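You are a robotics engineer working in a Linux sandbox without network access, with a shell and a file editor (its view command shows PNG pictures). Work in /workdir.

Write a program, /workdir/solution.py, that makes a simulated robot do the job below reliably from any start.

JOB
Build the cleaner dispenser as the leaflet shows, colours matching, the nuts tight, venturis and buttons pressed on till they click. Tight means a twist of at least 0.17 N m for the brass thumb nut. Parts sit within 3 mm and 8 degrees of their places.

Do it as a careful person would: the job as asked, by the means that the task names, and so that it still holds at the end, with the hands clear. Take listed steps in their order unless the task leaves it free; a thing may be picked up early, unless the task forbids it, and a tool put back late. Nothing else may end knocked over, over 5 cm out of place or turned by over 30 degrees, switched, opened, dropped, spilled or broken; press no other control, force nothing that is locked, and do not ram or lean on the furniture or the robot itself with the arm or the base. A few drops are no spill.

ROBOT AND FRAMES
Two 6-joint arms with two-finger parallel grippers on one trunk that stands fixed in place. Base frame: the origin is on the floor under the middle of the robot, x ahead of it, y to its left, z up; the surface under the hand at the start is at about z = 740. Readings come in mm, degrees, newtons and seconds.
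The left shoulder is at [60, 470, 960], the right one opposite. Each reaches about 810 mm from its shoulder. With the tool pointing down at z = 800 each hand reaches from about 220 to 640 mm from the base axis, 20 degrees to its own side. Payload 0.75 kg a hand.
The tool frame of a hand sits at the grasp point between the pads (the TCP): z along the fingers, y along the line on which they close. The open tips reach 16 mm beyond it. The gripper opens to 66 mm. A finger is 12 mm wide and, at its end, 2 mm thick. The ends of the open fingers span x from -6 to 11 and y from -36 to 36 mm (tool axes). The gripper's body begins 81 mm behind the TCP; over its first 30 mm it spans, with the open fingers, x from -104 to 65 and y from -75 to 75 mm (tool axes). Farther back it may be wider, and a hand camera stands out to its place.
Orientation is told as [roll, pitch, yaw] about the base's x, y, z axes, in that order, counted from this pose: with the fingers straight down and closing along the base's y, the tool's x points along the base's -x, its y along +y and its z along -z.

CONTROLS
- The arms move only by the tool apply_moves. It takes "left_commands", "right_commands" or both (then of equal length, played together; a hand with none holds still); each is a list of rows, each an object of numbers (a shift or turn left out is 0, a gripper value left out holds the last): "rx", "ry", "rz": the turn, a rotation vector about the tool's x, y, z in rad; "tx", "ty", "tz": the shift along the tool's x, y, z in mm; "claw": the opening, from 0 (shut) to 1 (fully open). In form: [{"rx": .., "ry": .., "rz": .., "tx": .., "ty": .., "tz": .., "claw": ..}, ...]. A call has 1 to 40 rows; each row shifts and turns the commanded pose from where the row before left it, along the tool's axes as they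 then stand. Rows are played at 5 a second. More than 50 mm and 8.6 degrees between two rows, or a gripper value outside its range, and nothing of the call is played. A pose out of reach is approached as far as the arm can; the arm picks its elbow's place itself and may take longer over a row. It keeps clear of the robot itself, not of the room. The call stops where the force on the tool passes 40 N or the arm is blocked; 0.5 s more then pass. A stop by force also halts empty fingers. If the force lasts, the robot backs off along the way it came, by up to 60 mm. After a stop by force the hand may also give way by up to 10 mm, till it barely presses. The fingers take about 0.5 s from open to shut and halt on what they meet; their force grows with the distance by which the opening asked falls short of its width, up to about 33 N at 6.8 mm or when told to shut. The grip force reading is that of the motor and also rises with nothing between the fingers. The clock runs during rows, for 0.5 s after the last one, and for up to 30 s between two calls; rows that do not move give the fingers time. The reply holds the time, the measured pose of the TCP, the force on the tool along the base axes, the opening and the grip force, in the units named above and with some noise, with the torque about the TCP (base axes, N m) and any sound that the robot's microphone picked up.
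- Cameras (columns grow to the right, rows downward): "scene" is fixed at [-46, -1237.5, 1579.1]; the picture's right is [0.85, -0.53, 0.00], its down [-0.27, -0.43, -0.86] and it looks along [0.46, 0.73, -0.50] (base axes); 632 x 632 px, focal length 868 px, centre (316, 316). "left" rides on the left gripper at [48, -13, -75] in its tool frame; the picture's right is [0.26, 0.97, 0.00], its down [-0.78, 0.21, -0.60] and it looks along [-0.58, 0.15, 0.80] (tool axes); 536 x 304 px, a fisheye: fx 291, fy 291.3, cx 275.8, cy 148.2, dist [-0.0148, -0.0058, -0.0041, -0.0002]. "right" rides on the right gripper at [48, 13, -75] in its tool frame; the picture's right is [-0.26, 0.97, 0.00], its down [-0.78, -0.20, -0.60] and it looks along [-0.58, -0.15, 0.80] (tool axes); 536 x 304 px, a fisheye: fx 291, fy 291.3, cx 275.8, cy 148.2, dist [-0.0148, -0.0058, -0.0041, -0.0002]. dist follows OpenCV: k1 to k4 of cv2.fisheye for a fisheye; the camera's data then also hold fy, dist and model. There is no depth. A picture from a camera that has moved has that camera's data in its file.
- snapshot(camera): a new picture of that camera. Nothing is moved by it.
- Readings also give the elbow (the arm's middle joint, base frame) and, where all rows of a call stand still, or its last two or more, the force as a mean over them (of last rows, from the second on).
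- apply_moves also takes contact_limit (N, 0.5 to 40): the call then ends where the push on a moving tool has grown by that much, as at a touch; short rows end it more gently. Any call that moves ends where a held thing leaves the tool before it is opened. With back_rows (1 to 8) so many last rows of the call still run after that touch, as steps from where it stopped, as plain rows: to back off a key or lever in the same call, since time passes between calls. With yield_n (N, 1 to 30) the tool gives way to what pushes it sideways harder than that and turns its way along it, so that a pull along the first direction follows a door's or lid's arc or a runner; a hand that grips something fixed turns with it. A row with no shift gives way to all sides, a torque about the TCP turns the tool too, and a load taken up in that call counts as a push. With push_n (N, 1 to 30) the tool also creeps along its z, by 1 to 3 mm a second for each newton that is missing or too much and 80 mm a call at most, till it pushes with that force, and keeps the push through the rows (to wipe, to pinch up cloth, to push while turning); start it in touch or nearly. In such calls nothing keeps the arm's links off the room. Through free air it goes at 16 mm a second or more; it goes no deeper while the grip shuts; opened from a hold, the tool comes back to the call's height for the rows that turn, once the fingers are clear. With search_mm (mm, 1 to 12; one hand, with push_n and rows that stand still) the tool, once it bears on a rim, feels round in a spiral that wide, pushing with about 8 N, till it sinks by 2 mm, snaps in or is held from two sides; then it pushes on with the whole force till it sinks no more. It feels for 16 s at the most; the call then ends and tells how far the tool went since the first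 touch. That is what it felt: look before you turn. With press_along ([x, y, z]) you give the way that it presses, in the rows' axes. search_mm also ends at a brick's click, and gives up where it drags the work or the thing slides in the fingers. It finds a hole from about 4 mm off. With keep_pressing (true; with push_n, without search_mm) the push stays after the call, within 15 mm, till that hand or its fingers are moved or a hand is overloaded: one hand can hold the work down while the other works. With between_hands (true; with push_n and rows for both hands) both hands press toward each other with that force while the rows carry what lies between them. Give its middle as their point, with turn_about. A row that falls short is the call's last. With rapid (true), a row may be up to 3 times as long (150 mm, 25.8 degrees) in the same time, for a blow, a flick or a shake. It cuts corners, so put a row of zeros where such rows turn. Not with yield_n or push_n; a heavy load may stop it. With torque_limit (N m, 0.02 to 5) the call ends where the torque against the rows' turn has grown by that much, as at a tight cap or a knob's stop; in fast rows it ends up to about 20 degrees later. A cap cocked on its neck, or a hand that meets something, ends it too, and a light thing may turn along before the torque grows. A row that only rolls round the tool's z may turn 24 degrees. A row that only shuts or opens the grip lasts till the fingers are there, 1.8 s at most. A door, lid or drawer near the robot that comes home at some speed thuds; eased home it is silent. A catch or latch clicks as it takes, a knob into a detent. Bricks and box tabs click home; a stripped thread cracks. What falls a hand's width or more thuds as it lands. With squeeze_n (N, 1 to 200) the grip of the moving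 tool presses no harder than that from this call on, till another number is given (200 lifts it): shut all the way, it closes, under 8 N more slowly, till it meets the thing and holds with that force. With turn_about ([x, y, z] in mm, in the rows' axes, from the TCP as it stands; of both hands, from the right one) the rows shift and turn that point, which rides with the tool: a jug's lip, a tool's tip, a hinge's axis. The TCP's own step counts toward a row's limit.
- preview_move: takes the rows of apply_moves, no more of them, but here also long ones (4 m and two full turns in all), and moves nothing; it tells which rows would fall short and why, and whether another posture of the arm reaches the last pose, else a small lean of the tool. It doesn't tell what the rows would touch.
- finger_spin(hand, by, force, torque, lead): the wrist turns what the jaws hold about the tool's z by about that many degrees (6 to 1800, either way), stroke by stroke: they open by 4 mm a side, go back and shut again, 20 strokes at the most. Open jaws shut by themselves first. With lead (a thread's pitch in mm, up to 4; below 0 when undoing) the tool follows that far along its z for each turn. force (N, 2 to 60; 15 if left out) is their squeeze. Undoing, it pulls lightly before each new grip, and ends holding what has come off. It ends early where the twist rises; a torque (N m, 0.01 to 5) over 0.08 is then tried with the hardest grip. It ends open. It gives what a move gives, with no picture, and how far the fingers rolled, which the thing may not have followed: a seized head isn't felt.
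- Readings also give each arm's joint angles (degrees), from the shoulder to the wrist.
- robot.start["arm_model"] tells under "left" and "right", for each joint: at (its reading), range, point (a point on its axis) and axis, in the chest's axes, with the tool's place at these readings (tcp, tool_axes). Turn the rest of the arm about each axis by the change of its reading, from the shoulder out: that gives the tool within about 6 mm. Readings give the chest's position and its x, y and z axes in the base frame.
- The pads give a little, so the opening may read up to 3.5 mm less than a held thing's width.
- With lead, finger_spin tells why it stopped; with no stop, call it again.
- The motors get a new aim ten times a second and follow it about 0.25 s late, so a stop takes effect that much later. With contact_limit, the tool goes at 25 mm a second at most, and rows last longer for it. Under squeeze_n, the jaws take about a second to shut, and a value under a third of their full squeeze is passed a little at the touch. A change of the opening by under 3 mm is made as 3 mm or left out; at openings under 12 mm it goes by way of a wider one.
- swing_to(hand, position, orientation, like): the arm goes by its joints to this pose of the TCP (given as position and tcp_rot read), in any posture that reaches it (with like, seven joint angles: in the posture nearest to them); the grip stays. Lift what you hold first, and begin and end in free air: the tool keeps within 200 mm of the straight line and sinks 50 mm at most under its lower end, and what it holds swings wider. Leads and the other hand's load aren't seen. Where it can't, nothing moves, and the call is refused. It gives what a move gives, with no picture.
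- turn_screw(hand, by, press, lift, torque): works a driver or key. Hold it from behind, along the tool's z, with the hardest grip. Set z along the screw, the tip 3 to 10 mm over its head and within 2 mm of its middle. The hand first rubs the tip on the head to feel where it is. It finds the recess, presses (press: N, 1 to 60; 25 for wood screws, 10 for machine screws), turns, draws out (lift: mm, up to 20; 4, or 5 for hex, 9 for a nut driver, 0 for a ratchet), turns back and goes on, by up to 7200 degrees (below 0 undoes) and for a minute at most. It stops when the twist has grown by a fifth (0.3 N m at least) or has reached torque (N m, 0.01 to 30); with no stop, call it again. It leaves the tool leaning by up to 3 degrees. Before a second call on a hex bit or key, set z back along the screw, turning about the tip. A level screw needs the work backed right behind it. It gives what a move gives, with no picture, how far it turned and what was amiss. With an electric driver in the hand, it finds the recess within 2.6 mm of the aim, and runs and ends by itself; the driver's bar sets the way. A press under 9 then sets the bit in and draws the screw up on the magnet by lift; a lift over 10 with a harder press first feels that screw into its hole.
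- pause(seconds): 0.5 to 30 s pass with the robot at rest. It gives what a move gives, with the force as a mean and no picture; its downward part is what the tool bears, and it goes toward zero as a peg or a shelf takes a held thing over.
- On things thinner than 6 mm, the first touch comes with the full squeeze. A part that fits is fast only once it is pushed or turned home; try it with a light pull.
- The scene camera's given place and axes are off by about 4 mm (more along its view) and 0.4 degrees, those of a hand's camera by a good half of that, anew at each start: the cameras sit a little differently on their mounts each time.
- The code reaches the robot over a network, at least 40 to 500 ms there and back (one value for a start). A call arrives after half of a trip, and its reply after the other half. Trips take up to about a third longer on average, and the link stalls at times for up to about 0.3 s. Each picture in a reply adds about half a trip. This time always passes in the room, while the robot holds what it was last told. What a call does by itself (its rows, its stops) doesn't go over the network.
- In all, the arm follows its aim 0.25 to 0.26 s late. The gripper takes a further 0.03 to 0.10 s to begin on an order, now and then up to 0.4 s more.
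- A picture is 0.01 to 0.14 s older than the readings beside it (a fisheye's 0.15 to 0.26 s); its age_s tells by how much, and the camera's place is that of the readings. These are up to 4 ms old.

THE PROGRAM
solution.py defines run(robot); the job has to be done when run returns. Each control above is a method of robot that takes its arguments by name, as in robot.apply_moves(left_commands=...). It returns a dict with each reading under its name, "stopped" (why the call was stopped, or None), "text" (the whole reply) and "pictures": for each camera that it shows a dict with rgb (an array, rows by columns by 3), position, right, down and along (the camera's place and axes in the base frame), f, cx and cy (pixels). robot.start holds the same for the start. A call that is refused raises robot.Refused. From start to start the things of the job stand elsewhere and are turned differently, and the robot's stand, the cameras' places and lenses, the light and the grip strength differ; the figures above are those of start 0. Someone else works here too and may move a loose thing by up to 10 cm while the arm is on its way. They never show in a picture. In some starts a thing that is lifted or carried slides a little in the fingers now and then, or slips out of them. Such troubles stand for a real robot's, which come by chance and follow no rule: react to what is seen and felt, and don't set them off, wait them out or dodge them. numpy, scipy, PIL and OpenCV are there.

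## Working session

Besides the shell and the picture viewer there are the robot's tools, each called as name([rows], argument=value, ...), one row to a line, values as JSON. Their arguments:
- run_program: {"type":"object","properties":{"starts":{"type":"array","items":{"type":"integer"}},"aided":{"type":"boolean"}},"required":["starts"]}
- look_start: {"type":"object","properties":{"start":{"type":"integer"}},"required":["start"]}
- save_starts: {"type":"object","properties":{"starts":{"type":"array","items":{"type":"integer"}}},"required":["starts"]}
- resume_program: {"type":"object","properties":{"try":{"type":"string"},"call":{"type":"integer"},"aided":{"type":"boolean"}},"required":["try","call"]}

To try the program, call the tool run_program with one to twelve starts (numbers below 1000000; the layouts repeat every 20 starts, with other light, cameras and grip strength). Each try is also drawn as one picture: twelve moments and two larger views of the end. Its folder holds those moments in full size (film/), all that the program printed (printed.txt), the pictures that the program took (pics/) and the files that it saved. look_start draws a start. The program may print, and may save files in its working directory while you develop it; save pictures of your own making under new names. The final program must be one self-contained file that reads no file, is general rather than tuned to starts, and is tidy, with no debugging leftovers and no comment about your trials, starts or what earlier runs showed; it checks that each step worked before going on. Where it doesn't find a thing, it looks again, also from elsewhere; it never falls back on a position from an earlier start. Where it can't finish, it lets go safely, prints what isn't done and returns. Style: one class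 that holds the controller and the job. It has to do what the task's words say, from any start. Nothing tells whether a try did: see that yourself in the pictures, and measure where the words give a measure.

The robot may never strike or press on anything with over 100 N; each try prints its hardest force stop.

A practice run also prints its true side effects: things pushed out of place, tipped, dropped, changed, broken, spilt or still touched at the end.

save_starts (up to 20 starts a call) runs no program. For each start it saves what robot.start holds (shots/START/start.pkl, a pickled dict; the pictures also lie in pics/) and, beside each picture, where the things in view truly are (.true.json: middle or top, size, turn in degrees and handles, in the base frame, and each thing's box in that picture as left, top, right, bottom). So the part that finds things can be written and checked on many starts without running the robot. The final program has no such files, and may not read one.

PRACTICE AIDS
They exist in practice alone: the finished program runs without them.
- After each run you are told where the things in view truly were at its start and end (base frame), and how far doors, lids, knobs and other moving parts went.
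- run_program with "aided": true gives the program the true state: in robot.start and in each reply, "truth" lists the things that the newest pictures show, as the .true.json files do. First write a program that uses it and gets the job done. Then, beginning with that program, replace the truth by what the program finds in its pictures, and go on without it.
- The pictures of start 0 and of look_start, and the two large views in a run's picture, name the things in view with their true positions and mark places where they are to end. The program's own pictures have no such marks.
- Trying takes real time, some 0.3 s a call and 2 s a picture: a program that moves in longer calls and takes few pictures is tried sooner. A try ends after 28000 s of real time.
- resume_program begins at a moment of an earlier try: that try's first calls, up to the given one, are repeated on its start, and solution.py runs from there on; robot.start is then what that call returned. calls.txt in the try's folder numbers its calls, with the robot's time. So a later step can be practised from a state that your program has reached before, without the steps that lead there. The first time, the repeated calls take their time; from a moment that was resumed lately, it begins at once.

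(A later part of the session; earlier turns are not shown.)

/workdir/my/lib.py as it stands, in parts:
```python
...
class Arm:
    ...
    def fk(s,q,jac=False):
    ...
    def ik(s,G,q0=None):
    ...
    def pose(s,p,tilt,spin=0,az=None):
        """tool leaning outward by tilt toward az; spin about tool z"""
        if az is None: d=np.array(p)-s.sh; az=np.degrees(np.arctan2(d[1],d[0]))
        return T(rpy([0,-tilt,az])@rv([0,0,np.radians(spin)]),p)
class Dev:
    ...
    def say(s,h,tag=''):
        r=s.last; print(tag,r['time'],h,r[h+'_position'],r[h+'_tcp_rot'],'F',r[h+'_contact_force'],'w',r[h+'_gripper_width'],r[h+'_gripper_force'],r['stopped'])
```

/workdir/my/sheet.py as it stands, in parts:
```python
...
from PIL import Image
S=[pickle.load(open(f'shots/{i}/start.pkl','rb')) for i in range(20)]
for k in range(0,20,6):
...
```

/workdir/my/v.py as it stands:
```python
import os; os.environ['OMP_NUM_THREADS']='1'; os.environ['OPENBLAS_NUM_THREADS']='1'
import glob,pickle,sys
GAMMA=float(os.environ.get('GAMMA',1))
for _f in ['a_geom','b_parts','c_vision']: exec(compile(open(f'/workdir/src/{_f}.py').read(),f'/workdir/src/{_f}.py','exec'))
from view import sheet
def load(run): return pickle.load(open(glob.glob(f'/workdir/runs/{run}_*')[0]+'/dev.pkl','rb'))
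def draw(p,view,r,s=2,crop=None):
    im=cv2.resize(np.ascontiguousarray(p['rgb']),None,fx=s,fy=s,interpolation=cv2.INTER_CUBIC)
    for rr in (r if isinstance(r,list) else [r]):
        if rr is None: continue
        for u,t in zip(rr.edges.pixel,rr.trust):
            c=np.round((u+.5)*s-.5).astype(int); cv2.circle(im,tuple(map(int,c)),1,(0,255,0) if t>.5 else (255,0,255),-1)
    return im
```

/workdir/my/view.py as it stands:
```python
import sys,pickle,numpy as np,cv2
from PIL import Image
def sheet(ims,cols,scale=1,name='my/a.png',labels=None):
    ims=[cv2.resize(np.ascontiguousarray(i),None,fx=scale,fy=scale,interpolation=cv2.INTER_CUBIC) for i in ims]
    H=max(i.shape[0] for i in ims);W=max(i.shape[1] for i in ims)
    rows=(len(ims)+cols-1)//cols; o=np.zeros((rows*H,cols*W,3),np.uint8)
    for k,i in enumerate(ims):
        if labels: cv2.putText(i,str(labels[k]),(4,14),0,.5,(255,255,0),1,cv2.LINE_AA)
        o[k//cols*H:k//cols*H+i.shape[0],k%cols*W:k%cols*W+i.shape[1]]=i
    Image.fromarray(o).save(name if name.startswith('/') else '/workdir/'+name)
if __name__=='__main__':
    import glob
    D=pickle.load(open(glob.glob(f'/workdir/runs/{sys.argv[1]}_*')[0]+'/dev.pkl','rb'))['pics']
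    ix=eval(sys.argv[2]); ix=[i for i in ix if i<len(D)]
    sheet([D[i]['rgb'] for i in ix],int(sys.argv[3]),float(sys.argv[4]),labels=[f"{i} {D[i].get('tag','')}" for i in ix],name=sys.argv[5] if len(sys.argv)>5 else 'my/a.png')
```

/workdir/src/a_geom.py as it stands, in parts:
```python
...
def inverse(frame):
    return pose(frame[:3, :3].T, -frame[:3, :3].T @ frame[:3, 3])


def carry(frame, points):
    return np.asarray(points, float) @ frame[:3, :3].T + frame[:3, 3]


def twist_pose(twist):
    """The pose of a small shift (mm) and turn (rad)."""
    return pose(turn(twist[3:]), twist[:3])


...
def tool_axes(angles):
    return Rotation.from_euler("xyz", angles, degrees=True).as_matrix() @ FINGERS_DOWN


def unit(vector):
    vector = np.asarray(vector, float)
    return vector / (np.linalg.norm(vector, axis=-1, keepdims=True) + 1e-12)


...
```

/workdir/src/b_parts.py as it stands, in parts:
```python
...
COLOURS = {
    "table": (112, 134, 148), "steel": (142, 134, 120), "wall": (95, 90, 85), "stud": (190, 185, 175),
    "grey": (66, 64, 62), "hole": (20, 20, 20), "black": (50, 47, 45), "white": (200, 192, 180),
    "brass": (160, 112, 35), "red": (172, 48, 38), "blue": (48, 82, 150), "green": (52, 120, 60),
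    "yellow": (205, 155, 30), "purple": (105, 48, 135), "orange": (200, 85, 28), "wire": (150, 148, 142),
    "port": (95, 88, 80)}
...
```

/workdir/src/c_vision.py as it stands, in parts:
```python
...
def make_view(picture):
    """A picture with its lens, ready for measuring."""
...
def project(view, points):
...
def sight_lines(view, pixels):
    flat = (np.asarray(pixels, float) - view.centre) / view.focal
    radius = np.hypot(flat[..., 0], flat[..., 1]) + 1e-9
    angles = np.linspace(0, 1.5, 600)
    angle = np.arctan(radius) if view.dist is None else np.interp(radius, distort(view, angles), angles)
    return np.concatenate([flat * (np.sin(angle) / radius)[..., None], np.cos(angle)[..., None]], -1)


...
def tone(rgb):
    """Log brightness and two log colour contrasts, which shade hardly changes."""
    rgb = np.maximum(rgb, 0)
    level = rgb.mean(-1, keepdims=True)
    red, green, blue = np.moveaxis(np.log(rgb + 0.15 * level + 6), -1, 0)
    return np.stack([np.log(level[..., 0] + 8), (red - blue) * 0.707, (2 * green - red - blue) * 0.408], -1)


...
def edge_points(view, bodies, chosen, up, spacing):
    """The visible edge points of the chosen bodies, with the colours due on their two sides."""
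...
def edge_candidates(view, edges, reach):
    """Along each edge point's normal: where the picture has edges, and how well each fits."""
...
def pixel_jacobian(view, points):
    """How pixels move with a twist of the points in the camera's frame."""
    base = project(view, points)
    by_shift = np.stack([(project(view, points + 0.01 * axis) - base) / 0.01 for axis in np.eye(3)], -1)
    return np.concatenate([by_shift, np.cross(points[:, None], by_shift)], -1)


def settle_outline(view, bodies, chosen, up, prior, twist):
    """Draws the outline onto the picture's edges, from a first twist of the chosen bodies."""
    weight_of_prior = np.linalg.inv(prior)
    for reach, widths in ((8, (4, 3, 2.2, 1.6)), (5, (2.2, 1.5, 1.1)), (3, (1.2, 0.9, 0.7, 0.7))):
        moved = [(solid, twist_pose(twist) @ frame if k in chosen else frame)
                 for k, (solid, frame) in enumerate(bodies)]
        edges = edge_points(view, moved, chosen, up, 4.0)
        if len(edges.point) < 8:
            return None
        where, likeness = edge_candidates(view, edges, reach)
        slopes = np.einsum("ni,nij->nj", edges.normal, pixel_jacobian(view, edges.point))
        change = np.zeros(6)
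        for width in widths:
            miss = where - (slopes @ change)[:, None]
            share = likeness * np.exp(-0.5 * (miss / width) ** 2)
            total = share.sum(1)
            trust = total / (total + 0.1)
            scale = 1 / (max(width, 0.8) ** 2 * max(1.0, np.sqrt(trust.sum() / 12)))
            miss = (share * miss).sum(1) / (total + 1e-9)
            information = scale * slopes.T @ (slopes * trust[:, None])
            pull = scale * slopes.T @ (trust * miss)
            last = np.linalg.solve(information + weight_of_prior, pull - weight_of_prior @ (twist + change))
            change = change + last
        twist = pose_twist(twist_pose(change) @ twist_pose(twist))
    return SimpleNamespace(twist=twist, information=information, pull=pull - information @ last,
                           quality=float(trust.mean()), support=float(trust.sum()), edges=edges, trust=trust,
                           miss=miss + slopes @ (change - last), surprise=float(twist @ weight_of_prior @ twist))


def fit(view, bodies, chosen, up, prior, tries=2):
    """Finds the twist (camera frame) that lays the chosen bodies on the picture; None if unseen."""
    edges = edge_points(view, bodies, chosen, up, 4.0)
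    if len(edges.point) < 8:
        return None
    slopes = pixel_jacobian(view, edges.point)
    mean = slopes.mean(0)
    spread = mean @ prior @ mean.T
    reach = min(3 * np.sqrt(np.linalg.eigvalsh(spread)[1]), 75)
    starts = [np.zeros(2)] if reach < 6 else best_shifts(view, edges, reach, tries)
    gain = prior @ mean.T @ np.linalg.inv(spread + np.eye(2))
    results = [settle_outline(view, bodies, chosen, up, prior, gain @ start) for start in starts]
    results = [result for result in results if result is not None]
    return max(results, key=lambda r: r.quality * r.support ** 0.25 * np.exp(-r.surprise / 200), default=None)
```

```bash
cd /workdir; grep right runs/008_start3/printed.txt | grep -v '^right' | cut -c1-125 | head -26; cat > my/t5.py <<'E'
from v import *
import lib
np.set_printoptions(precision=2,suppress=True,linewidth=200)
D=load(sys.argv[1]); 
A={h:lib.Arm(D['start'],h) for h in('left','right')}
def grav(a,q):
    F,J,ax,pt=a.fk(q,True)
    pts=[(1,0.8,(pt[1]+2*pt[2])/3),(2,0.74,(pt[2]+pt[4])/2),(5,0.95,pt[5]+F[:3,:3]@[-8,0,-25])]
    t=np.zeros(6)
    for k,m,c in pts:
        for j in range(k+1): t[j]+=ax[j]@np.cross(c-pt[j],[0,0,-9.81*m])/1000
    return t
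import matplotlib; matplotlib.use('Agg'); import matplotlib.pyplot as plt
E
python3 -c "import matplotlib" ; cat > my/t5.py <<'E'
from v import *
import lib
np.set_printoptions(precision=2,suppress=True,linewidth=200)
D=load(sys.argv[1]); 
A={h:lib.Arm(D['start'],h) for h in('left','right')}
for h in sys.argv[2:]:
    a=A[h]; qp=None; n=0
    for L in D['log']:
        if L['hand']!=h or L['kind']=='grip': continue
        st=L['r']
        if st['stopped']: break
        q=np.radians(np.array(st[h+'_joint angles'])[lib.JI]); G=pose(tool_axes(st[h+'_tcp_rot']),st[h+'_position'])
        qr,_=a.ik(G,q); qc,_=a.ik(L['cmd'],q); n+=1
        if qp is not None and (20<n<50 or n>60): print(n,'dcmd',np.degrees(qc-qcp),'dq',np.degrees(qr-qp),'e',np.degrees(qc-qr),'F',np.array(st[h+'_contact_force']).round(0))
        qp=qr;qcp=qc
E
python3 my/t5.py 008 right | tr -s ' '
```

```text
above 131.6 right [259.9, -199.7, 778.2] [-0.1, 0.2, -0.1] F [-2.6, -3.5, 0.3] w 0.0 26.0 None
down 133.0 right [260.8, -198.5, 775.1] [0.1, 0.1, -0.1] F [-2.2, -3.5, 2.0] w 0.0 26.0 None
down 134.4 right [260.6, -197.0, 770.6] [0.3, -0.1, 0.1] F [-1.4, -3.1, 3.3] w 0.0 26.4 None
down 135.9 right [260.6, -196.8, 765.9] [0.3, -0.1, 0.1] F [-0.4, -1.8, 2.2] w 0.0 25.7 None
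down 137.3 right [260.7, -196.5, 761.7] [0.4, -0.1, 0.1] F [-1.1, -2.2, 2.6] w 0.0 25.9 None
down 138.7 right [260.9, -196.3, 757.1] [0.4, -0.2, 0.1] F [-2.1, -3.6, 7.2] w 0.0 25.5 None
down 140.0 right [261.0, -196.3, 756.9] [0.4, -0.2, 0.1] F [-2.7, -5.8, 24.4] w 0.0 25.5 None
down 141.8 right [261.9, -198.6, 757.5] [0.4, -0.1, -0.2] F [-0.6, -1.6, 1.9] w 0.0 0.0 stopped in row 2 (right hand): the fo
down 143.2 right [262.4, -197.5, 757.2] [0.7, -0.3, -0.2] F [-2.1, -4.8, 12.5] w 0.0 0.1 None
down 144.6 right [262.5, -197.5, 757.2] [0.7, -0.3, -0.2] F [-4.9, -8.6, 28.4] w 0.0 0.2 None
down 146.0 right [262.4, -197.6, 757.3] [0.7, -0.2, -0.3] F [0.7, -0.8, 4.1] w 0.0 0.0 stopped in row 2 (right hand): the for
down 147.4 right [262.5, -197.5, 757.2] [0.8, -0.2, -0.3] F [-1.4, -3.2, 15.4] w 0.0 0.0 None
down 148.8 right [262.6, -197.5, 757.1] [0.8, -0.3, -0.3] F [-4.8, -8.1, 30.7] w 0.0 0.1 None
down 150.3 right [262.5, -197.5, 757.3] [0.8, -0.2, -0.3] F [-0.6, -0.3, 2.7] w 0.0 0.0 stopped in row 2 (right hand): the fo
down 151.7 right [262.5, -197.5, 757.2] [0.8, -0.2, -0.3] F [-1.9, -4.3, 15.3] w 0.0 0.1 None
up 153.0 right [261.7, -198.9, 761.2] [0.4, 0.1, -0.3] F [1.5, 1.4, -4.8] w 0.0 0.0 None
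up 154.4 right [261.3, -199.2, 774.4] [0.4, 0.1, -0.3] F [2.0, 1.0, -4.8] w 0.0 0.2 None
up 155.8 right [260.7, -200.0, 788.3] [0.4, 0.2, -0.3] F [1.3, 2.8, -4.8] w 0.0 0.0 None
up 157.2 right [259.3, -202.0, 801.4] [0.1, 0.3, -0.3] F [-1.0, -1.0, -4.8] w 0.0 0.0 None
up 158.5 right [259.1, -202.0, 815.3] [0.0, 0.5, -0.3] F [-0.4, -1.4, -4.9] w 0.0 0.0 None
touch 163.1 right [265.3, -194.3, 775.6] [1.4, -0.6, -0.3] F [0.7, 1.4, 2.7] w 0.0 0.1 None
rest 164.9 right [265.1, -194.5, 775.1] [1.3, -0.6, -0.3] F [0.1, 0.1, 2.0] w 0.0 0.1 None
push 167.8 right [265.1, -194.4, 757.2] [1.3, -0.6, -0.3] F [-2.9, -2.6, 15.1] w 0.0 0.3 None
rest 169.6 right [265.1, -194.4, 757.2] [1.3, -0.6, -0.3] F [-2.3, -3.0, 15.1] w 0.0 0.0 None
up 171.6 right [260.7, -200.0, 845.0] [0.0, 0.5, -0.2] F [0.2, -0.8, -4.1] w 0.0 0.0 None
21 dcmd [ 0. 0. -0. -0. -0. 0.] dq [ 0.12 -0.01 -0.01 -0.15 -0.03 0.24] e [ 0.35 -0.26 -0.35 -0.31 -0.19 0.39] F [-0. -2. 2.]
22 dcmd [-2.98 -0.31 0.5 2.57 -0.82 -6.4 ] dq [-2.31 0. 0.22 1.93 -0.99 -5.63] e [-0.32 -0.58 -0.06 0.34 -0.02 -0.38] F [2. 4. 0.]
23 dcmd [ 10.14 40.58 -73.36 2.91 35.71 1.84] dq [ 9.65 40.47 -71.9 3.19 35.15 1.92] e [ 0.17 -0.46 -1.52 0.05 0.54 -0.47] F [-5. -9. 0.]
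24 dcmd [ 0.39 0.79 -2.47 -1.13 3.45 0.4 ] dq [ 0.26 0.68 -2.33 -0.97 3.16 -0.07] e [ 0.31 -0.35 -1.67 -0.1 0.83 -0.01] F [ -5. -10. 0.]
25 dcmd [ 0. -0. 0. -0. -0. 0.] dq [ 0.01 0.09 -0.18 0. 0.1 0. ] e [ 0.29 -0.44 -1.48 -0.11 0.73 -0.01] F [ -6. -10. 0.]
26 dcmd [ 0.22 -0.36 0.91 0.09 -0.82 0.04] dq [ 0.29 0.03 -0.08 0. 0.06 0.09] e [ 0.22 -0.83 -0.49 -0.01 -0.15 -0.06] F [-3. -7. -1.]
27 dcmd [-0.24 -0.5 1.47 0.24 -1.52 0.06] dq [ 0.01 0.06 0.58 0.15 -1.15 0.03] e [-0.03 -1.39 0.39 0.08 -0.52 -0.03] F [2. 5. 1.]
28 dcmd [-0.04 -0.13 -0.06 0.01 0.2 0.19] dq [-0. -0.04 0.11 -0. -0.07 0.01] e [-0.07 -1.48 0.22 0.09 -0.25 0.15] F [2. 5. 1.]
29 dcmd [0. 0. 0. 0. 0. 0.] dq [ 0.02 0.02 -0.01 -0.07 0.07 0.04] e [-0.09 -1.5 0.24 0.15 -0.32 0.11] F [ 2. 3. -0.]
30 dcmd [ 0.6 -0.12 -0.26 -1.05 0.47 0.63] dq [ 0.27 -0.03 0.44 -0.8 -0.08 0.57] e [ 0.23 -1.59 -0.46 -0.1 0.24 0.17] F [ 5. 8. -1.]
31 dcmd [-1.31 0.56 0.53 -0.45 -2. -0.52] dq [-0.88 -0.02 0.22 -0.19 -1.62 -0.06] e [-0.19 -1.02 -0.15 -0.36 -0.14 -0.3 ] F [2. 3. 1.]
32 dcmd [ 0.25 -0.66 0.73 -1.56 -0.41 1.3 ] dq [-0.02 -0.08 1.18 -1.71 -1.01 0.94] e [ 0.08 -1.59 -0.6 -0.21 0.46 0.06] F [ 6. 8. -1.]
33 dcmd [ 0. -0. 0. -0. -0. 0.] dq [ 0.03 0.03 -0.06 -0.06 0.11 0.05] e [ 0.05 -1.62 -0.54 -0.14 0.35 0.02] F [ 5. 9. -1.]
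34 dcmd [ 0.62 1.13 -1.1 0.73 1.55 0.27] dq [ 0.44 0.32 -1.14 0.62 2.27 -0.05] e [ 0.23 -0.82 -0.51 -0.03 -0.37 0.34] F [-4. -9. 0.]
35 dcmd [-0.7 -0.13 0.32 0.76 -0.46 1.13] dq [-0.17 -0.01 -0.01 0.64 -0.48 1.21] e [-0.31 -0.94 -0.18 0.09 -0.34 0.25] F [ 0. -1. 1.]
36 dcmd [ 0.04 0.66 -0.52 -0.71 0.24 -1.28] dq [-0.02 0.24 -0.04 -0.25 0.01 -0.91] e [-0.24 -0.52 -0.65 -0.37 -0.11 -0.12] F [-4. -5. 1.]
37 dcmd [-0. -0. 0. -0. -0. 0.] dq [-0.02 0.03 -0.04 0. 0.01 -0.02] e [-0.22 -0.55 -0.61 -0.37 -0.11 -0.1 ] F [-3. -6. 2.]
38 dcmd [-0.09 -0.32 0.61 0.01 -0.39 0.03] dq [-0.09 -0.02 0.11 -0.02 -0.23 -0.06] e [-0.22 -0.84 -0.11 -0.33 -0.27 -0.01] F [2. 3. 1.]
39 dcmd [-0.18 -0.98 0.1 2.05 -1.82 0.44] dq [-0.16 0.01 0.18 1.82 -1.95 0.03] e [-0.24 -1.83 -0.2 -0.11 -0.14 0.4 ] F [ 4. 7. -1.]
40 dcmd [ 1.16 -1.49 3.11 -2.64 -3.25 0.86] dq [ 0.5 -1.23 3.11 -2.31 -3.47 0.61] e [ 0.41 -2.09 -0.2 -0.43 0.08 0.64] F [ 7. 11. -2.]
41 dcmd [-0. 0. -0. 0. 0. -0.] dq [ 0. -0.05 0.05 -0. -0. 0. ] e [ 0.41 -2.05 -0.24 -0.43 0.08 0.64] F [ 6. 9. -2.]
42 dcmd [-0.28 -2.41 3.83 1.01 -2.32 -0.49] dq [-0.03 -2.35 3.79 0.57 -2.23 -0.02] e [ 0.16 -2.12 -0.2 0.01 -0.01 0.17] F [ 6. 10. -2.]
43 dcmd [-41.91 -1.92 2.91 4.04 -8.77 -44.51] dq [-41.8 -3.45 3.62 4.23 -8.59 -43.95] e [ 0.05 -0.59 -0.91 -0.17 -0.2 -0.39] F [-10. -2. 0.]
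44 dcmd [ 0.62 7.13 -11.26 -2.18 4.91 3.8 ] dq [ 0.4 6.97 -10.87 -2.37 4.67 3.41] e [ 0.28 -0.44 -1.29 0.02 0.05 0.01] F [-11. -4. 1.]
45 dcmd [ 0. -0. 0. -0. -0. 0.] dq [ 0. 0.06 -0.15 0.03 0.09 -0.12] e [ 0.27 -0.5 -1.14 -0.01 -0.04 0.13] F [-11. -4. -0.]
46 dcmd [-0.1 -0.87 1.37 -0.03 -1.5 0.01] dq [ 0.01 -0. 0.49 -0.01 -1.31 0.08] e [ 0.16 -1.36 -0.26 -0.02 -0.22 0.07] F [7. 2. 0.]
47 dcmd [-0.05 0.89 -1.99 0.14 1.75 -0.96] dq [-0.01 0.04 -1.1 0.02 1.55 -0.79] e [ 0.12 -0.52 -1.14 0.1 -0.02 -0.1 ] F [-12. -5. 1.]
48 dcmd [ 0.04 -0.21 0.51 -0.03 -0.44 -0.14] dq [ 0.01 0.05 -0.12 -0. 0.07 0.01] e [ 0.15 -0.79 -0.51 0.07 -0.54 -0.24] F [-11. -3. 0.]
49 dcmd [0. 0. 0. 0. 0. 0.] dq [ 0. 0.04 -0.11 0. 0.06 -0. ] e [ 0.15 -0.83 -0.41 0.07 -0.6 -0.24] F [-10. -4. 1.]
61 dcmd [ 0. -0. 0. -0. -0. 0.] dq [-0.02 -0.04 0.05 0.01 -0.01 -0.02] e [-0.31 -2.08 -0.05 0.07 -0.32 -0.43] F [ 8. 3. -1.]
62 dcmd [ 2.04 1.5 -2.27 -3.49 2.46 7.89] dq [ 1.72 -0.09 -1.13 -3.22 1.92 7.08] e [ 0. -0.49 -1.2 -0.2 0.22 0.38] F [-10. -4. 1.]
63 dcmd [ 27.65 -36.72 52.96 9.47 0.91 21.81] dq [ 27.24 -35.98 51.88 9.23 0.71 21.6 ] e [ 0.41 -1.22 -0.12 0.05 0.42 0.58] F [ 5. 4. -2.]
64 dcmd [ 5.75 17.67 -5.15 0.02 -12.52 5.73] dq [ 5.76 16.76 -4.52 -0.04 -12.08 5.99] e [ 0.39 -0.31 -0.75 0.1 -0.01 0.31] F [-3. -5. 2.]
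65 dcmd [ 0.39 -0.28 -0.77 0.08 -0.03 0.33] dq [ 0.38 0.09 -0.93 0.28 -0.04 0.26] e [ 0.4 -0.68 -0.59 -0.09 -0.01 0.38] F [-3. -4. 0.]
66 dcmd [ 0. 0.81 0.07 0. -0.88 -0. ] dq [-0.02 0.6 -0.13 0.07 -0.68 -0.08] e [ 0.43 -0.47 -0.39 -0.16 -0.2 0.46] F [-2. -4. 2.]
67 dcmd [ 0. 0.82 0.05 0. -0.87 -0. ] dq [ 0.2 0.76 0.01 -0.07 -1.05 0.05] e [ 0.22 -0.41 -0.35 -0.09 -0.02 0.4 ] F [-1. -3. 3.]
68 dcmd [-0. 0.83 0.04 0. -0.86 -0. ] dq [ 0.02 0.8 -0.01 0. -0.79 0.01] e [ 0.2 -0.39 -0.3 -0.09 -0.1 0.39] F [-0. -2. 2.]
69 dcmd [-0. 0.83 0.02 0. -0.86 -0. ] dq [-0.02 0.71 0.01 0.11 -0.8 -0.12] e [ 0.22 -0.26 -0.28 -0.2 -0.16 0.5 ] F [-1. -2. 3.]
70 dcmd [-0. 0.84 0. 0. -0.85 -0. ] dq [ 0.04 0.79 -0.02 -0.14 -0.83 0.16] e [ 0.18 -0.21 -0.26 -0.06 -0.17 0.34] F [-2. -4. 7.]
71 dcmd [-0. 0.85 -0.01 0. -0.84 -0. ] dq [-0.01 0.04 -0.01 0. -0.03 -0.01] e [ 0.2 0.6 -0.26 -0.05 -0.98 0.34] F [-3. -6. 24.]Traceback (most recent call last):
  File "<string>", line 1, in <module>
    import matplotlib
ModuleNotFoundError: No module named 'matplotlib'
```

```bash
cd /workdir; cat > my/t6.py <<'E'
from v import *
D=load('008')['pics']
ims=[]
for i in (0,2,4,6):
    p=D[i]; print(i,p['cam'],p['state'][p['cam']+'_gripper_width'])
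    im=(255*(p['rgb']/255.)**.55).astype(np.uint8); im=cv2.resize(im,None,fx=1.8,fy=1.8,interpolation=cv2.INTER_CUBIC)
    for x in range(0,536,50): cv2.putText(im,str(x),(int(x*1.8),10),0,.35,(255,0,0),1); im[::6,int(x*1.8)]=(255,0,0)
    for y in range(0,304,50): cv2.putText(im,str(y),(0,int(y*1.8)),0,.35,(255,0,0),1); im[int(y*1.8),::6]=(255,0,0)
    ims.append(im)
print([p['state'][p['cam']+'_gripper_width'] for p in D])
sheet(ims,2)
E
python3 my/t6.py
```

```text
0 right 66.0
2 right 40.0
4 right 19.9
6 right 0.0
[66.0, 52.9, 40.0, 30.0, 19.9, 10.0, 0.0, 66.0, 52.9, 40.0, 30.0, 19.9, 10.0, 0.0]
```

View /workdir/my/a.png

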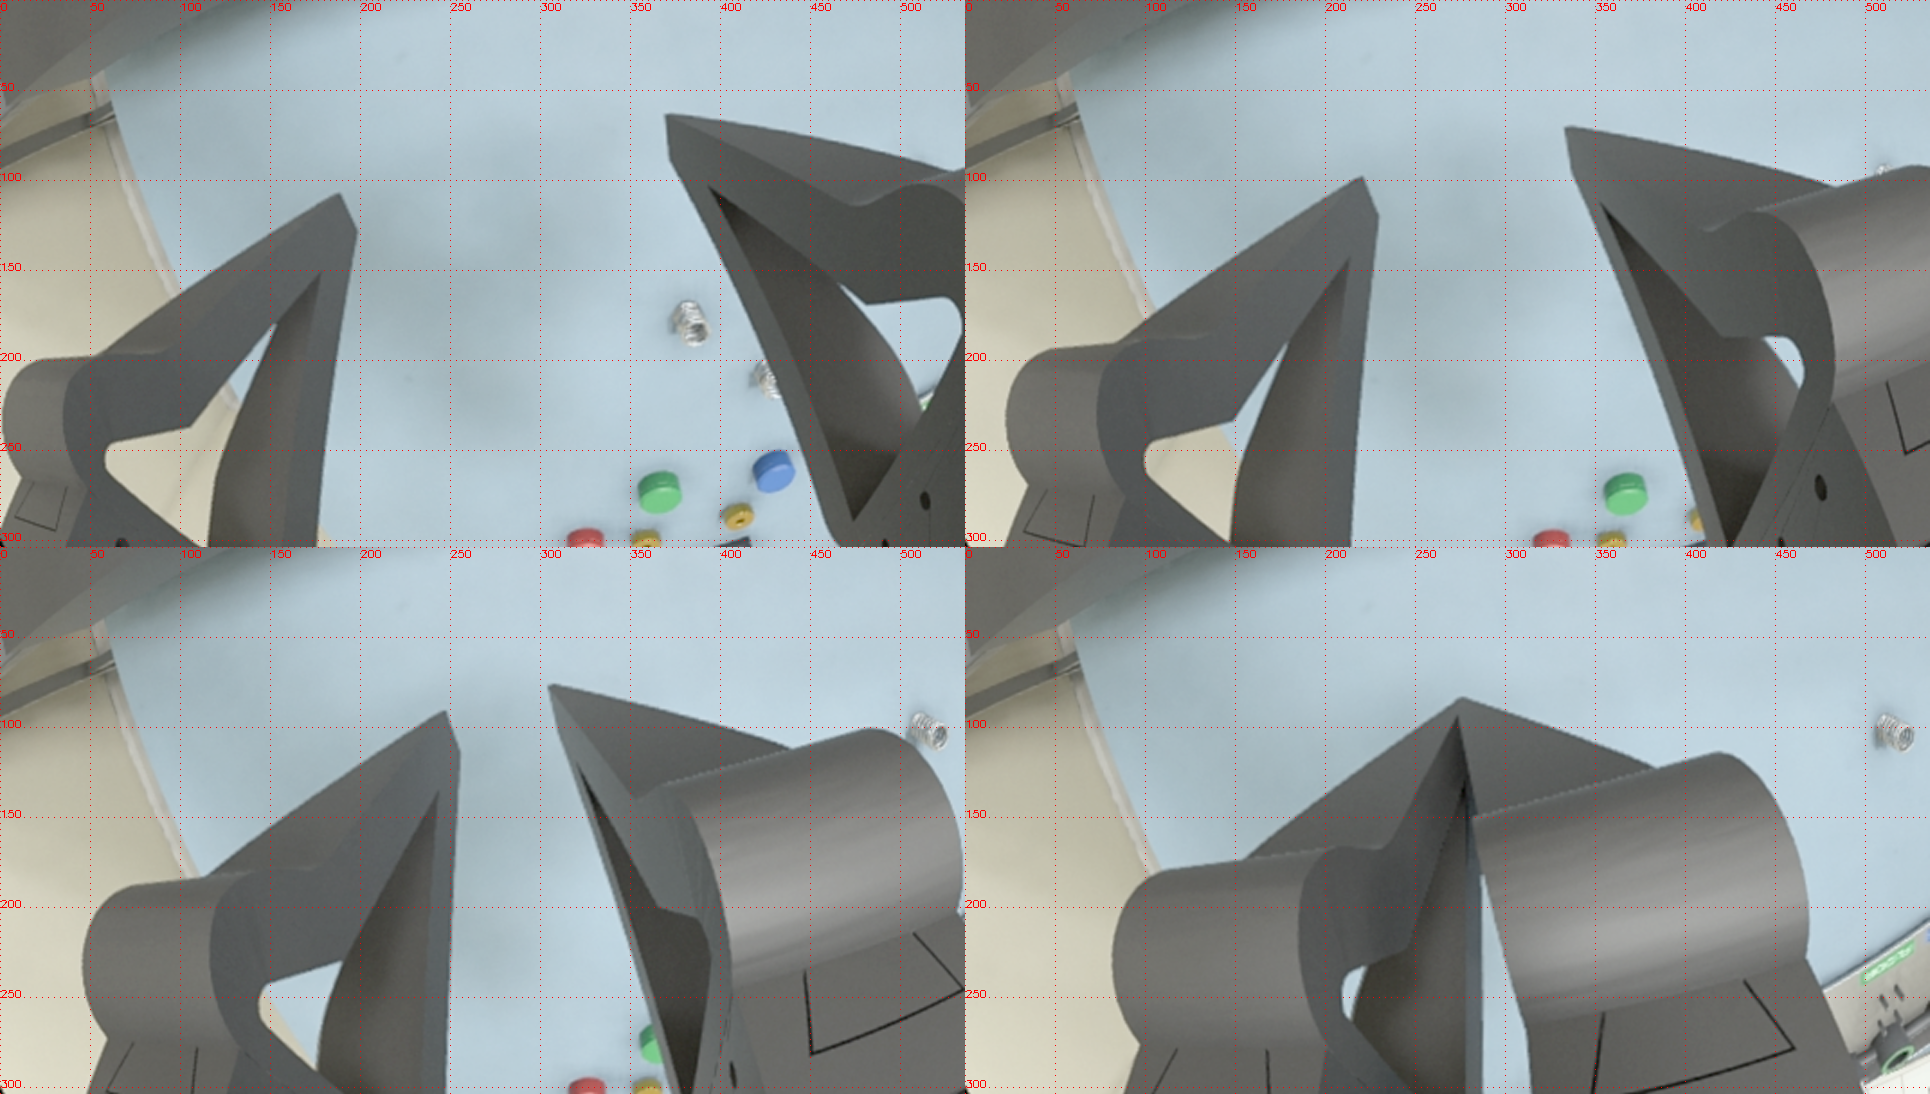

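```bash
cd /workdir; cat > my/t7.py <<'E'
from v import *
from scipy.optimize import least_squares
np.set_printoptions(precision=2,suppress=True,linewidth=200)
DD=load('008'); D=DD['pics']; s=DD['start']; h='right'
v=make_view(D[0]); mount=inverse(pose(tool_axes(s[h+'_tcp_rot']),s[h+'_position']))@make_view(s['pictures'][h]).read
H=[33,20,9.95,0]
def tri(A,B):
    def f(x):
        o=[]
        for side,L in((-1,A),(1,B)):
            for hh,u in zip(H,L):
                if u: o+=list(project(v,carry(inverse(mount),[x[0],side*(x[1]+hh)+x[3],x[2]]))-u)
        return np.r_[o,x[3]*.05]
    r=least_squares(f,[0,0,0,0]); return r.x,np.abs(r.fun).max().round(1)
print('tip near',tri([(189,107),(221,98),(247,90),(277,83)],[(369.5,63.5),(333,70.5),(304.5,76),(277,83)]))
print('tip far',tri([(198.5,129),(230,120),(255.5,112),None],[(372,89),(337,95),None,None]))
print('hole apex',tri([(178,151),(214,143),(244,135),None],[(394,104),(354,113),(320,122),None]))
print('hole knee',tri([(105,237),(149,233),(190,230),(245,224)],[(481,168),(421,187),(366,200),None]))
print('knee outer',tri([(88,195),(133,186),(175,179),(232,168)],[(470,113),(411,128),(353,140),None]))
print('bulge top corner',tri([(18,200),(48,194),(74,188),(112,180)],[None,(530,92),(485,100),(418,113)]))
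print('notch',tri([(12,265),(35,268),(60,274),(97,276)],[None,None,(533,203),(467,228)]))
print('hole bottom',tri([None]*4,[(474,289),(423,310),None,None]))
print('mark',tri([(30,294),(67,304),None,None],[None,(523,252),(451,282),None]))
E
python3 my/t7.py
```

```text
tip near (array([ 7.66,  0.1 , 16.53,  2.41]), np.float64(1.2))
tip far (array([-1.76, -0.11, 15.99,  2.24]), np.float64(1.6))
hole apex (array([ 1.55,  1.63, -2.71,  2.43]), np.float64(2.3))
hole knee (array([ 10.18,   5.57, -43.51,   2.53]), np.float64(2.3))
knee outer (array([ 19.03,   5.2 , -38.71,   2.29]), np.float64(4.7))
bulge top corner (array([ 27.04,  21.86, -46.66,   3.72]), np.float64(2.6))
notch (array([ 20.04,  24.13, -59.6 ,   3.03]), np.float64(2.6))
hole bottom (array([-15.37,   8.14, -56.23,  -0.  ]), np.float64(1.4))
mark (array([ 18.46,  10.96, -64.53,   2.47]), np.float64(0.9))
```

```bash
cd /workdir; python3 - <<'E'
s=open('src/c_vision.py').read()
s=s.replace('''def settle_outline(view, bodies, chosen, up, prior, twist):
    """Draws the outline onto the picture's edges, from a first twist of the chosen bodies."""''','''def settle_outline(view, edges_at, prior, twist):
    """Draws an outline onto the picture's edges, from a first twist."""''')
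s=s.replace('''        moved = [(solid, twist_pose(twist) @ frame if k in chosen else frame)
                 for k, (solid, frame) in enumerate(bodies)]
        edges = edge_points(view, moved, chosen, up, 4.0)
''','''        edges = edges_at(twist_pose(twist))
''')
s=s.replace('''def fit(view, bodies, chosen, up, prior, tries=2):
    """Finds the twist (camera frame) that lays the chosen bodies on the picture; None if unseen."""
    edges = edge_points(view, bodies, chosen, up, 4.0)
''','''def fit_outline(view, edges_at, prior, tries=2):
    """Finds the twist (camera frame) that lays an outline on the picture; None if it is out of sight."""
    edges = edges_at(np.eye(4))
''')
s=s.replace("settle_outline(view, bodies, chosen, up, prior, gain @ start)","settle_outline(view, edges_at, prior, gain @ start)")
s+='''def fit(view, bodies, chosen, up, prior, tries=2):
    """Fits the chosen bodies as one rigid group, the others hiding what they hide."""
    def edges_at(move):
        moved = [(solid, move @ frame if k in chosen else frame) for k, (solid, frame) in enumerate(bodies)]
        return edge_points(view, moved, chosen, up, 4.0)
    return fit_outline(view, edges_at, prior, tries)


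def finger_points(points, side, opening):
    points = np.array(points, float)
    points[..., 1] = side * (points[..., 1] + opening / 2)
    return points


def finger_edges(view, tool, opening, contour=None):
    """The fingers' own contour, for a pose of the tool in the camera's frame."""
    contour = np.array(FINGER_CONTOUR if contour is None else contour)
    points, normals = [], []
    for side in (-1, 1):
        corners = carry(tool, finger_points(contour, side, opening))
        for start, end, count in zip(corners, corners[1:], (22, 7, 22)):
            line = start + np.linspace(0.06, 0.94, count)[:, None] * (end - start)
            along = unit(project(view, line + 0.01 * (end - start)) - project(view, line))
            points.append(line)
            normals.append(along[:, ::-1] * [-side, side])
    points, normals = np.vstack(points), np.vstack(normals)
    count = len(points)
    due = tone(np.array([COLOURS["black"], COLOURS["table"]], float))
    return SimpleNamespace(point=points, pixel=project(view, points), normal=normals, due=np.tile(due, (count, 1, 1)),
                           step=np.full((count, 3), 0.577), open=np.tile([False, True], (count, 1)),
                           piece=np.zeros(count, int), spot=np.zeros((count, 3)))


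def finger_mask(view, tool, opening):
    mask = np.zeros(view.hidden.shape, np.uint8)
    for side in (-1, 1):
        for hull in FINGER_HULLS:
            corners = carry(tool, finger_points(hull, side, opening))
            between = corners[:, None, None] + np.linspace(0, 0.5, 4)[:, None] * (corners[None] - corners[:, None])[:, :, None]
            cv2.fillConvexPoly(mask, cv2.convexHull(np.round(project(view, between.reshape(-1, 3))).astype(np.int32)), 1)
    return cv2.dilate(mask, np.ones((5, 5), np.uint8)) > 0


'''
open('src/c_vision.py','w').write(s)
s=open('src/b_parts.py').read()
s+='''FINGER_CONTOUR = [(9, 17, -25), (7.5, 0, 16), (-2, 0, 16), (-13, 0, -40)]
FINGER_HULLS = [
    [(7.5, 0, 16), (-2, 0, 16), (-13, 0, -40), (-19, 0, -70), (9, 17, -25), (9, 25, -44), (19, 5, -39)],
    [(x, y, z) for y in (5, 24) for x, z in ((19, -38), (25, -42), (28, -48), (27, -54), (20, -60), (18, -80), (0, -80))]]


'''
open('src/b_parts.py','w').write(s)
E
cat > my/t7.py <<'E'
from v import *
from scipy.optimize import least_squares
np.set_printoptions(precision=2,suppress=True,linewidth=200)
G=[]
def mount_of(s,h): return inverse(pose(tool_axes(s[h+'_tcp_rot']),s[h+'_position']))@make_view(s['pictures'][h]).read
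DD=load('008')
for i in range(20):
    s=pickle.load(open(f'shots/{i}/start.pkl','rb'))
    for h in('left','right'):
        ps=[(s['pictures'][h],s[h+'_gripper_width'])]
        if i==3: ps+=[(p,p['state'][h+'_gripper_width']) for p in DD['pics'] if p['cam']==h and p['state'][h+'_gripper_width']>25]
        G.append(SimpleNamespace(h=h,T0=inverse(mount_of(s,h)),tw=np.zeros(6),ps=[(make_view(p),w,p) for p,w in ps]))
prior=np.diag([2,2,2,.005,.005,.005])**2
C=np.array(FINGER_CONTOUR,float)
free=[(0,0),(0,1),(1,0),(1,1),(1,2),(2,0),(2,1),(2,2),(3,0),(3,1)]
for g in G:
    v,w,_=g.ps[0]; r=fit_outline(v,lambda m: finger_edges(v,m@g.T0,w,C),prior); g.tw=r.twist
for wd in(4,3,2,1.5,1,1,.7,.7,.7):
    H=np.eye(len(free))/4; b=np.zeros(len(free)); back=[]; q=[]
    for g in G:
        Haa=np.linalg.inv(prior); ga=-Haa@g.tw; Hab=0
        for v,w,_ in g.ps:
            Tt=twist_pose(g.tw)@g.T0; e=finger_edges(v,Tt,w,C); where,lk=edge_candidates(v,e,int(max(3,2.5*wd)))
            sh=lk*np.exp(-.5*(where/wd)**2); tot=sh.sum(1); tr=tot/(tot+.1); m=(sh*where).sum(1)/(tot+1e-9)
            A=np.einsum('ni,nij->nj',e.normal,pixel_jacobian(v,e.point)); B=[]
            for k in free:
                C2=C.copy(); C2[k]+=.01; B.append(((finger_edges(v,Tt,w,C2).pixel-e.pixel)*e.normal).sum(1)/.01)
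            B=np.array(B).T; W=tr/wd**2/3
            Haa=Haa+A.T@(A*W[:,None]); Hab=Hab+A.T@(B*W[:,None]); ga=ga+A.T@(W*m); H+=B.T@(B*W[:,None]); b+=B.T@(W*m); q.append((tr.mean(),np.sqrt((tr*m*m).sum()/tr.sum())))
        K=np.linalg.solve(Haa,np.c_[Hab,ga]); H-=Hab.T@K[:,:-1]; b-=Hab.T@K[:,-1]; back.append(K)
    d=np.linalg.solve(H,b)
    for k,x in zip(free,d): C[k]+=x
    for g,K in zip(G,back): g.tw=g.tw+K[:,-1]-K[:,:-1]@d
print(C.round(2).tolist(),np.mean(q,0),np.min(q,0))
for h in('left','right'):
    t=np.array([g.tw for g in G if g.h==h]); t[:,3:]*=57.3; print(t.mean(0),t.std(0))
ims=[]
for g in G[6:8]:
  for p in [p for p in DD['pics'] if p['cam']==g.h][0:7:2]:
    w=p['state'][g.h+'_gripper_width']; v=make_view(p); Tt=twist_pose(g.tw)@g.T0
    m=finger_mask(v,Tt,w); im=(255*(p['rgb']/255.)**.6).astype(np.uint8); im[m,0]=np.minimum(im[m,0].astype(int)+70,255); ims.append(im)
sheet(ims,4,.8)
E
python3 my/t7.py
```

```text
[[9.33, 21.55, -25.0], [8.78, 0.61, 18.29], [-1.38, -0.02, 16.54], [-21.25, 5.38, -40.0]] [0.56 0.41] [0.48 0.32]
[-0.09 -0.29  0.56 -0.03 -0.09  0.1 ] [1.17 1.76 2.33 0.08 0.08 0.12]
[-0.26  0.33 -0.54  0.02  0.02 -0.12] [1.16 1.27 2.72 0.13 0.09 0.16]
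```

View /workdir/my/a.png

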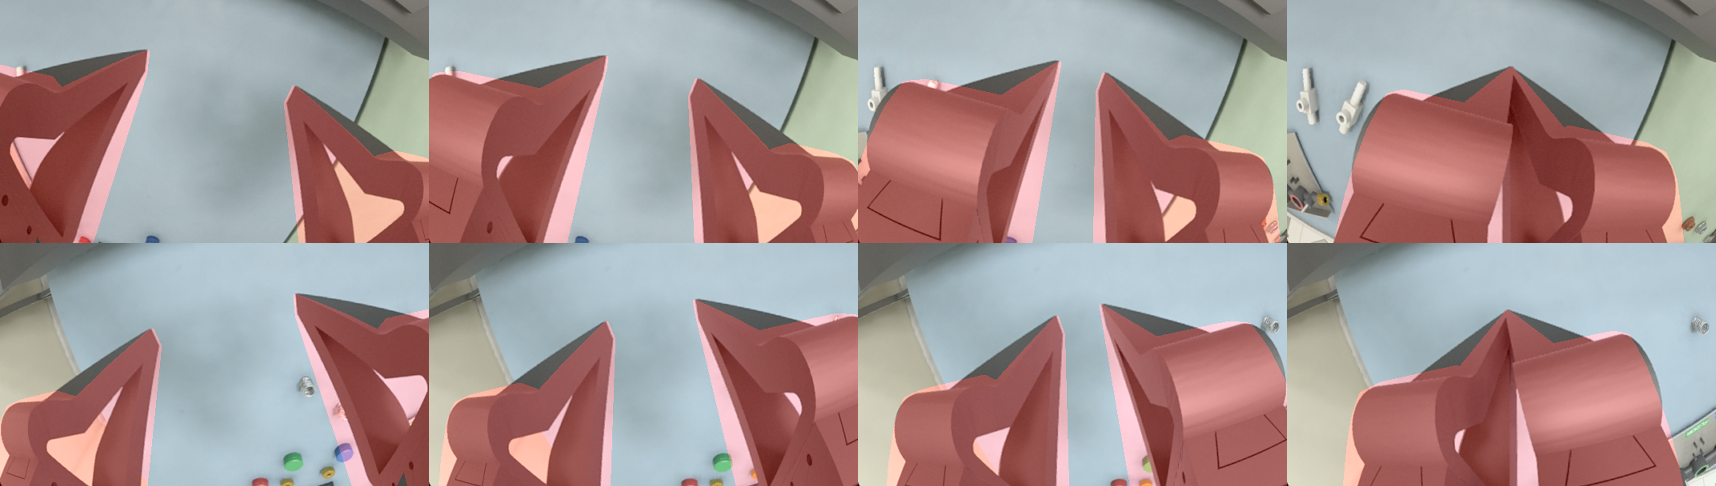

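```bash
cd /workdir; cat > my/t8.py <<'E'
from v import *
from scipy.optimize import least_squares
np.set_printoptions(precision=2,suppress=True,linewidth=200)
DD=load('008'); D=DD['pics']; s=DD['start']; h='right'
v=make_view(D[0]); mount=inverse(pose(tool_axes(s[h+'_tcp_rot']),s[h+'_position']))@make_view(s['pictures'][h]).read
H=[33,20,9.95,0]
def line(a,z,A,B):
    def f(x):
        o=[]
        for side,L in((-1,A),(1,B)):
            for hh,u in zip(H,L):
                if u:
                    P=[carry(inverse(mount),[p[0],side*(p[1]+hh)+2.35,p[2]]) for p in(a,(x[0],x[1],z))]
                    o.append(291*unit(np.cross(*P))@sight_lines(v,np.array(u,float)))
        return o
    r=least_squares(f,[0,10]); return r.x,r.fun
print(line((7.66,.1,16.5),-25,[(52,198),(84,190),(112,183),(158,172)],[(522,93),(484,104),(440,112),(386,123)]))
print(line((-1.76,0,16),-40,[(176,303),(214,303),(247,303)],[(463,296),(413,303)]))
E
python3 my/t8.py
```

```text
(array([16.33, 17.83]), array([ 0.13,  0.05,  1.45, -1.97,  0.42,  0.19, -0.98,  0.09]))
(array([-21.65,   5.53]), array([-0.99,  0.12,  1.08, -0.86,  1.15]))
```

```bash
cd /workdir; python3 - <<'E'
import re
s=open('src/b_parts.py').read()
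s=s[:s.index('FINGER_CONTOUR')]+'''FINGER_CONTOUR = [(16.3, 17.8, -25), (7.7, 0.1, 16.5), (-1.8, 0, 16), (-21.6, 5.5, -40)]
FINGER_HULLS = [
    [(7.7, 0, 16.5), (-1.8, 0, 16), (-21.6, 5.5, -40), (-25, 7, -60), (16.3, 17.8, -25), (19, 25, -40), (19, 5, -39)],
    [(x, y, z) for y in (5, 24) for x, z in ((19, -39), (25, -43), (28.5, -48), (28, -54), (20, -60), (18, -80), (0, -80))]]


'''
open('src/b_parts.py','w').write(s)
E
python3 my/t7.py
```

```text
[[16.92, 19.7, -25.0], [8.64, 0.37, 17.6], [-1.35, -0.02, 16.55], [-21.53, 5.54, -40.0]] [0.82 0.19] [0.7  0.15]
[-0.16 -0.29  0.63  0.01 -0.05  0.03] [1.21 1.67 2.4  0.09 0.07 0.15]
[-0.27  0.32 -0.61 -0.02  0.03 -0.11] [1.17 1.34 2.93 0.11 0.06 0.14]
```

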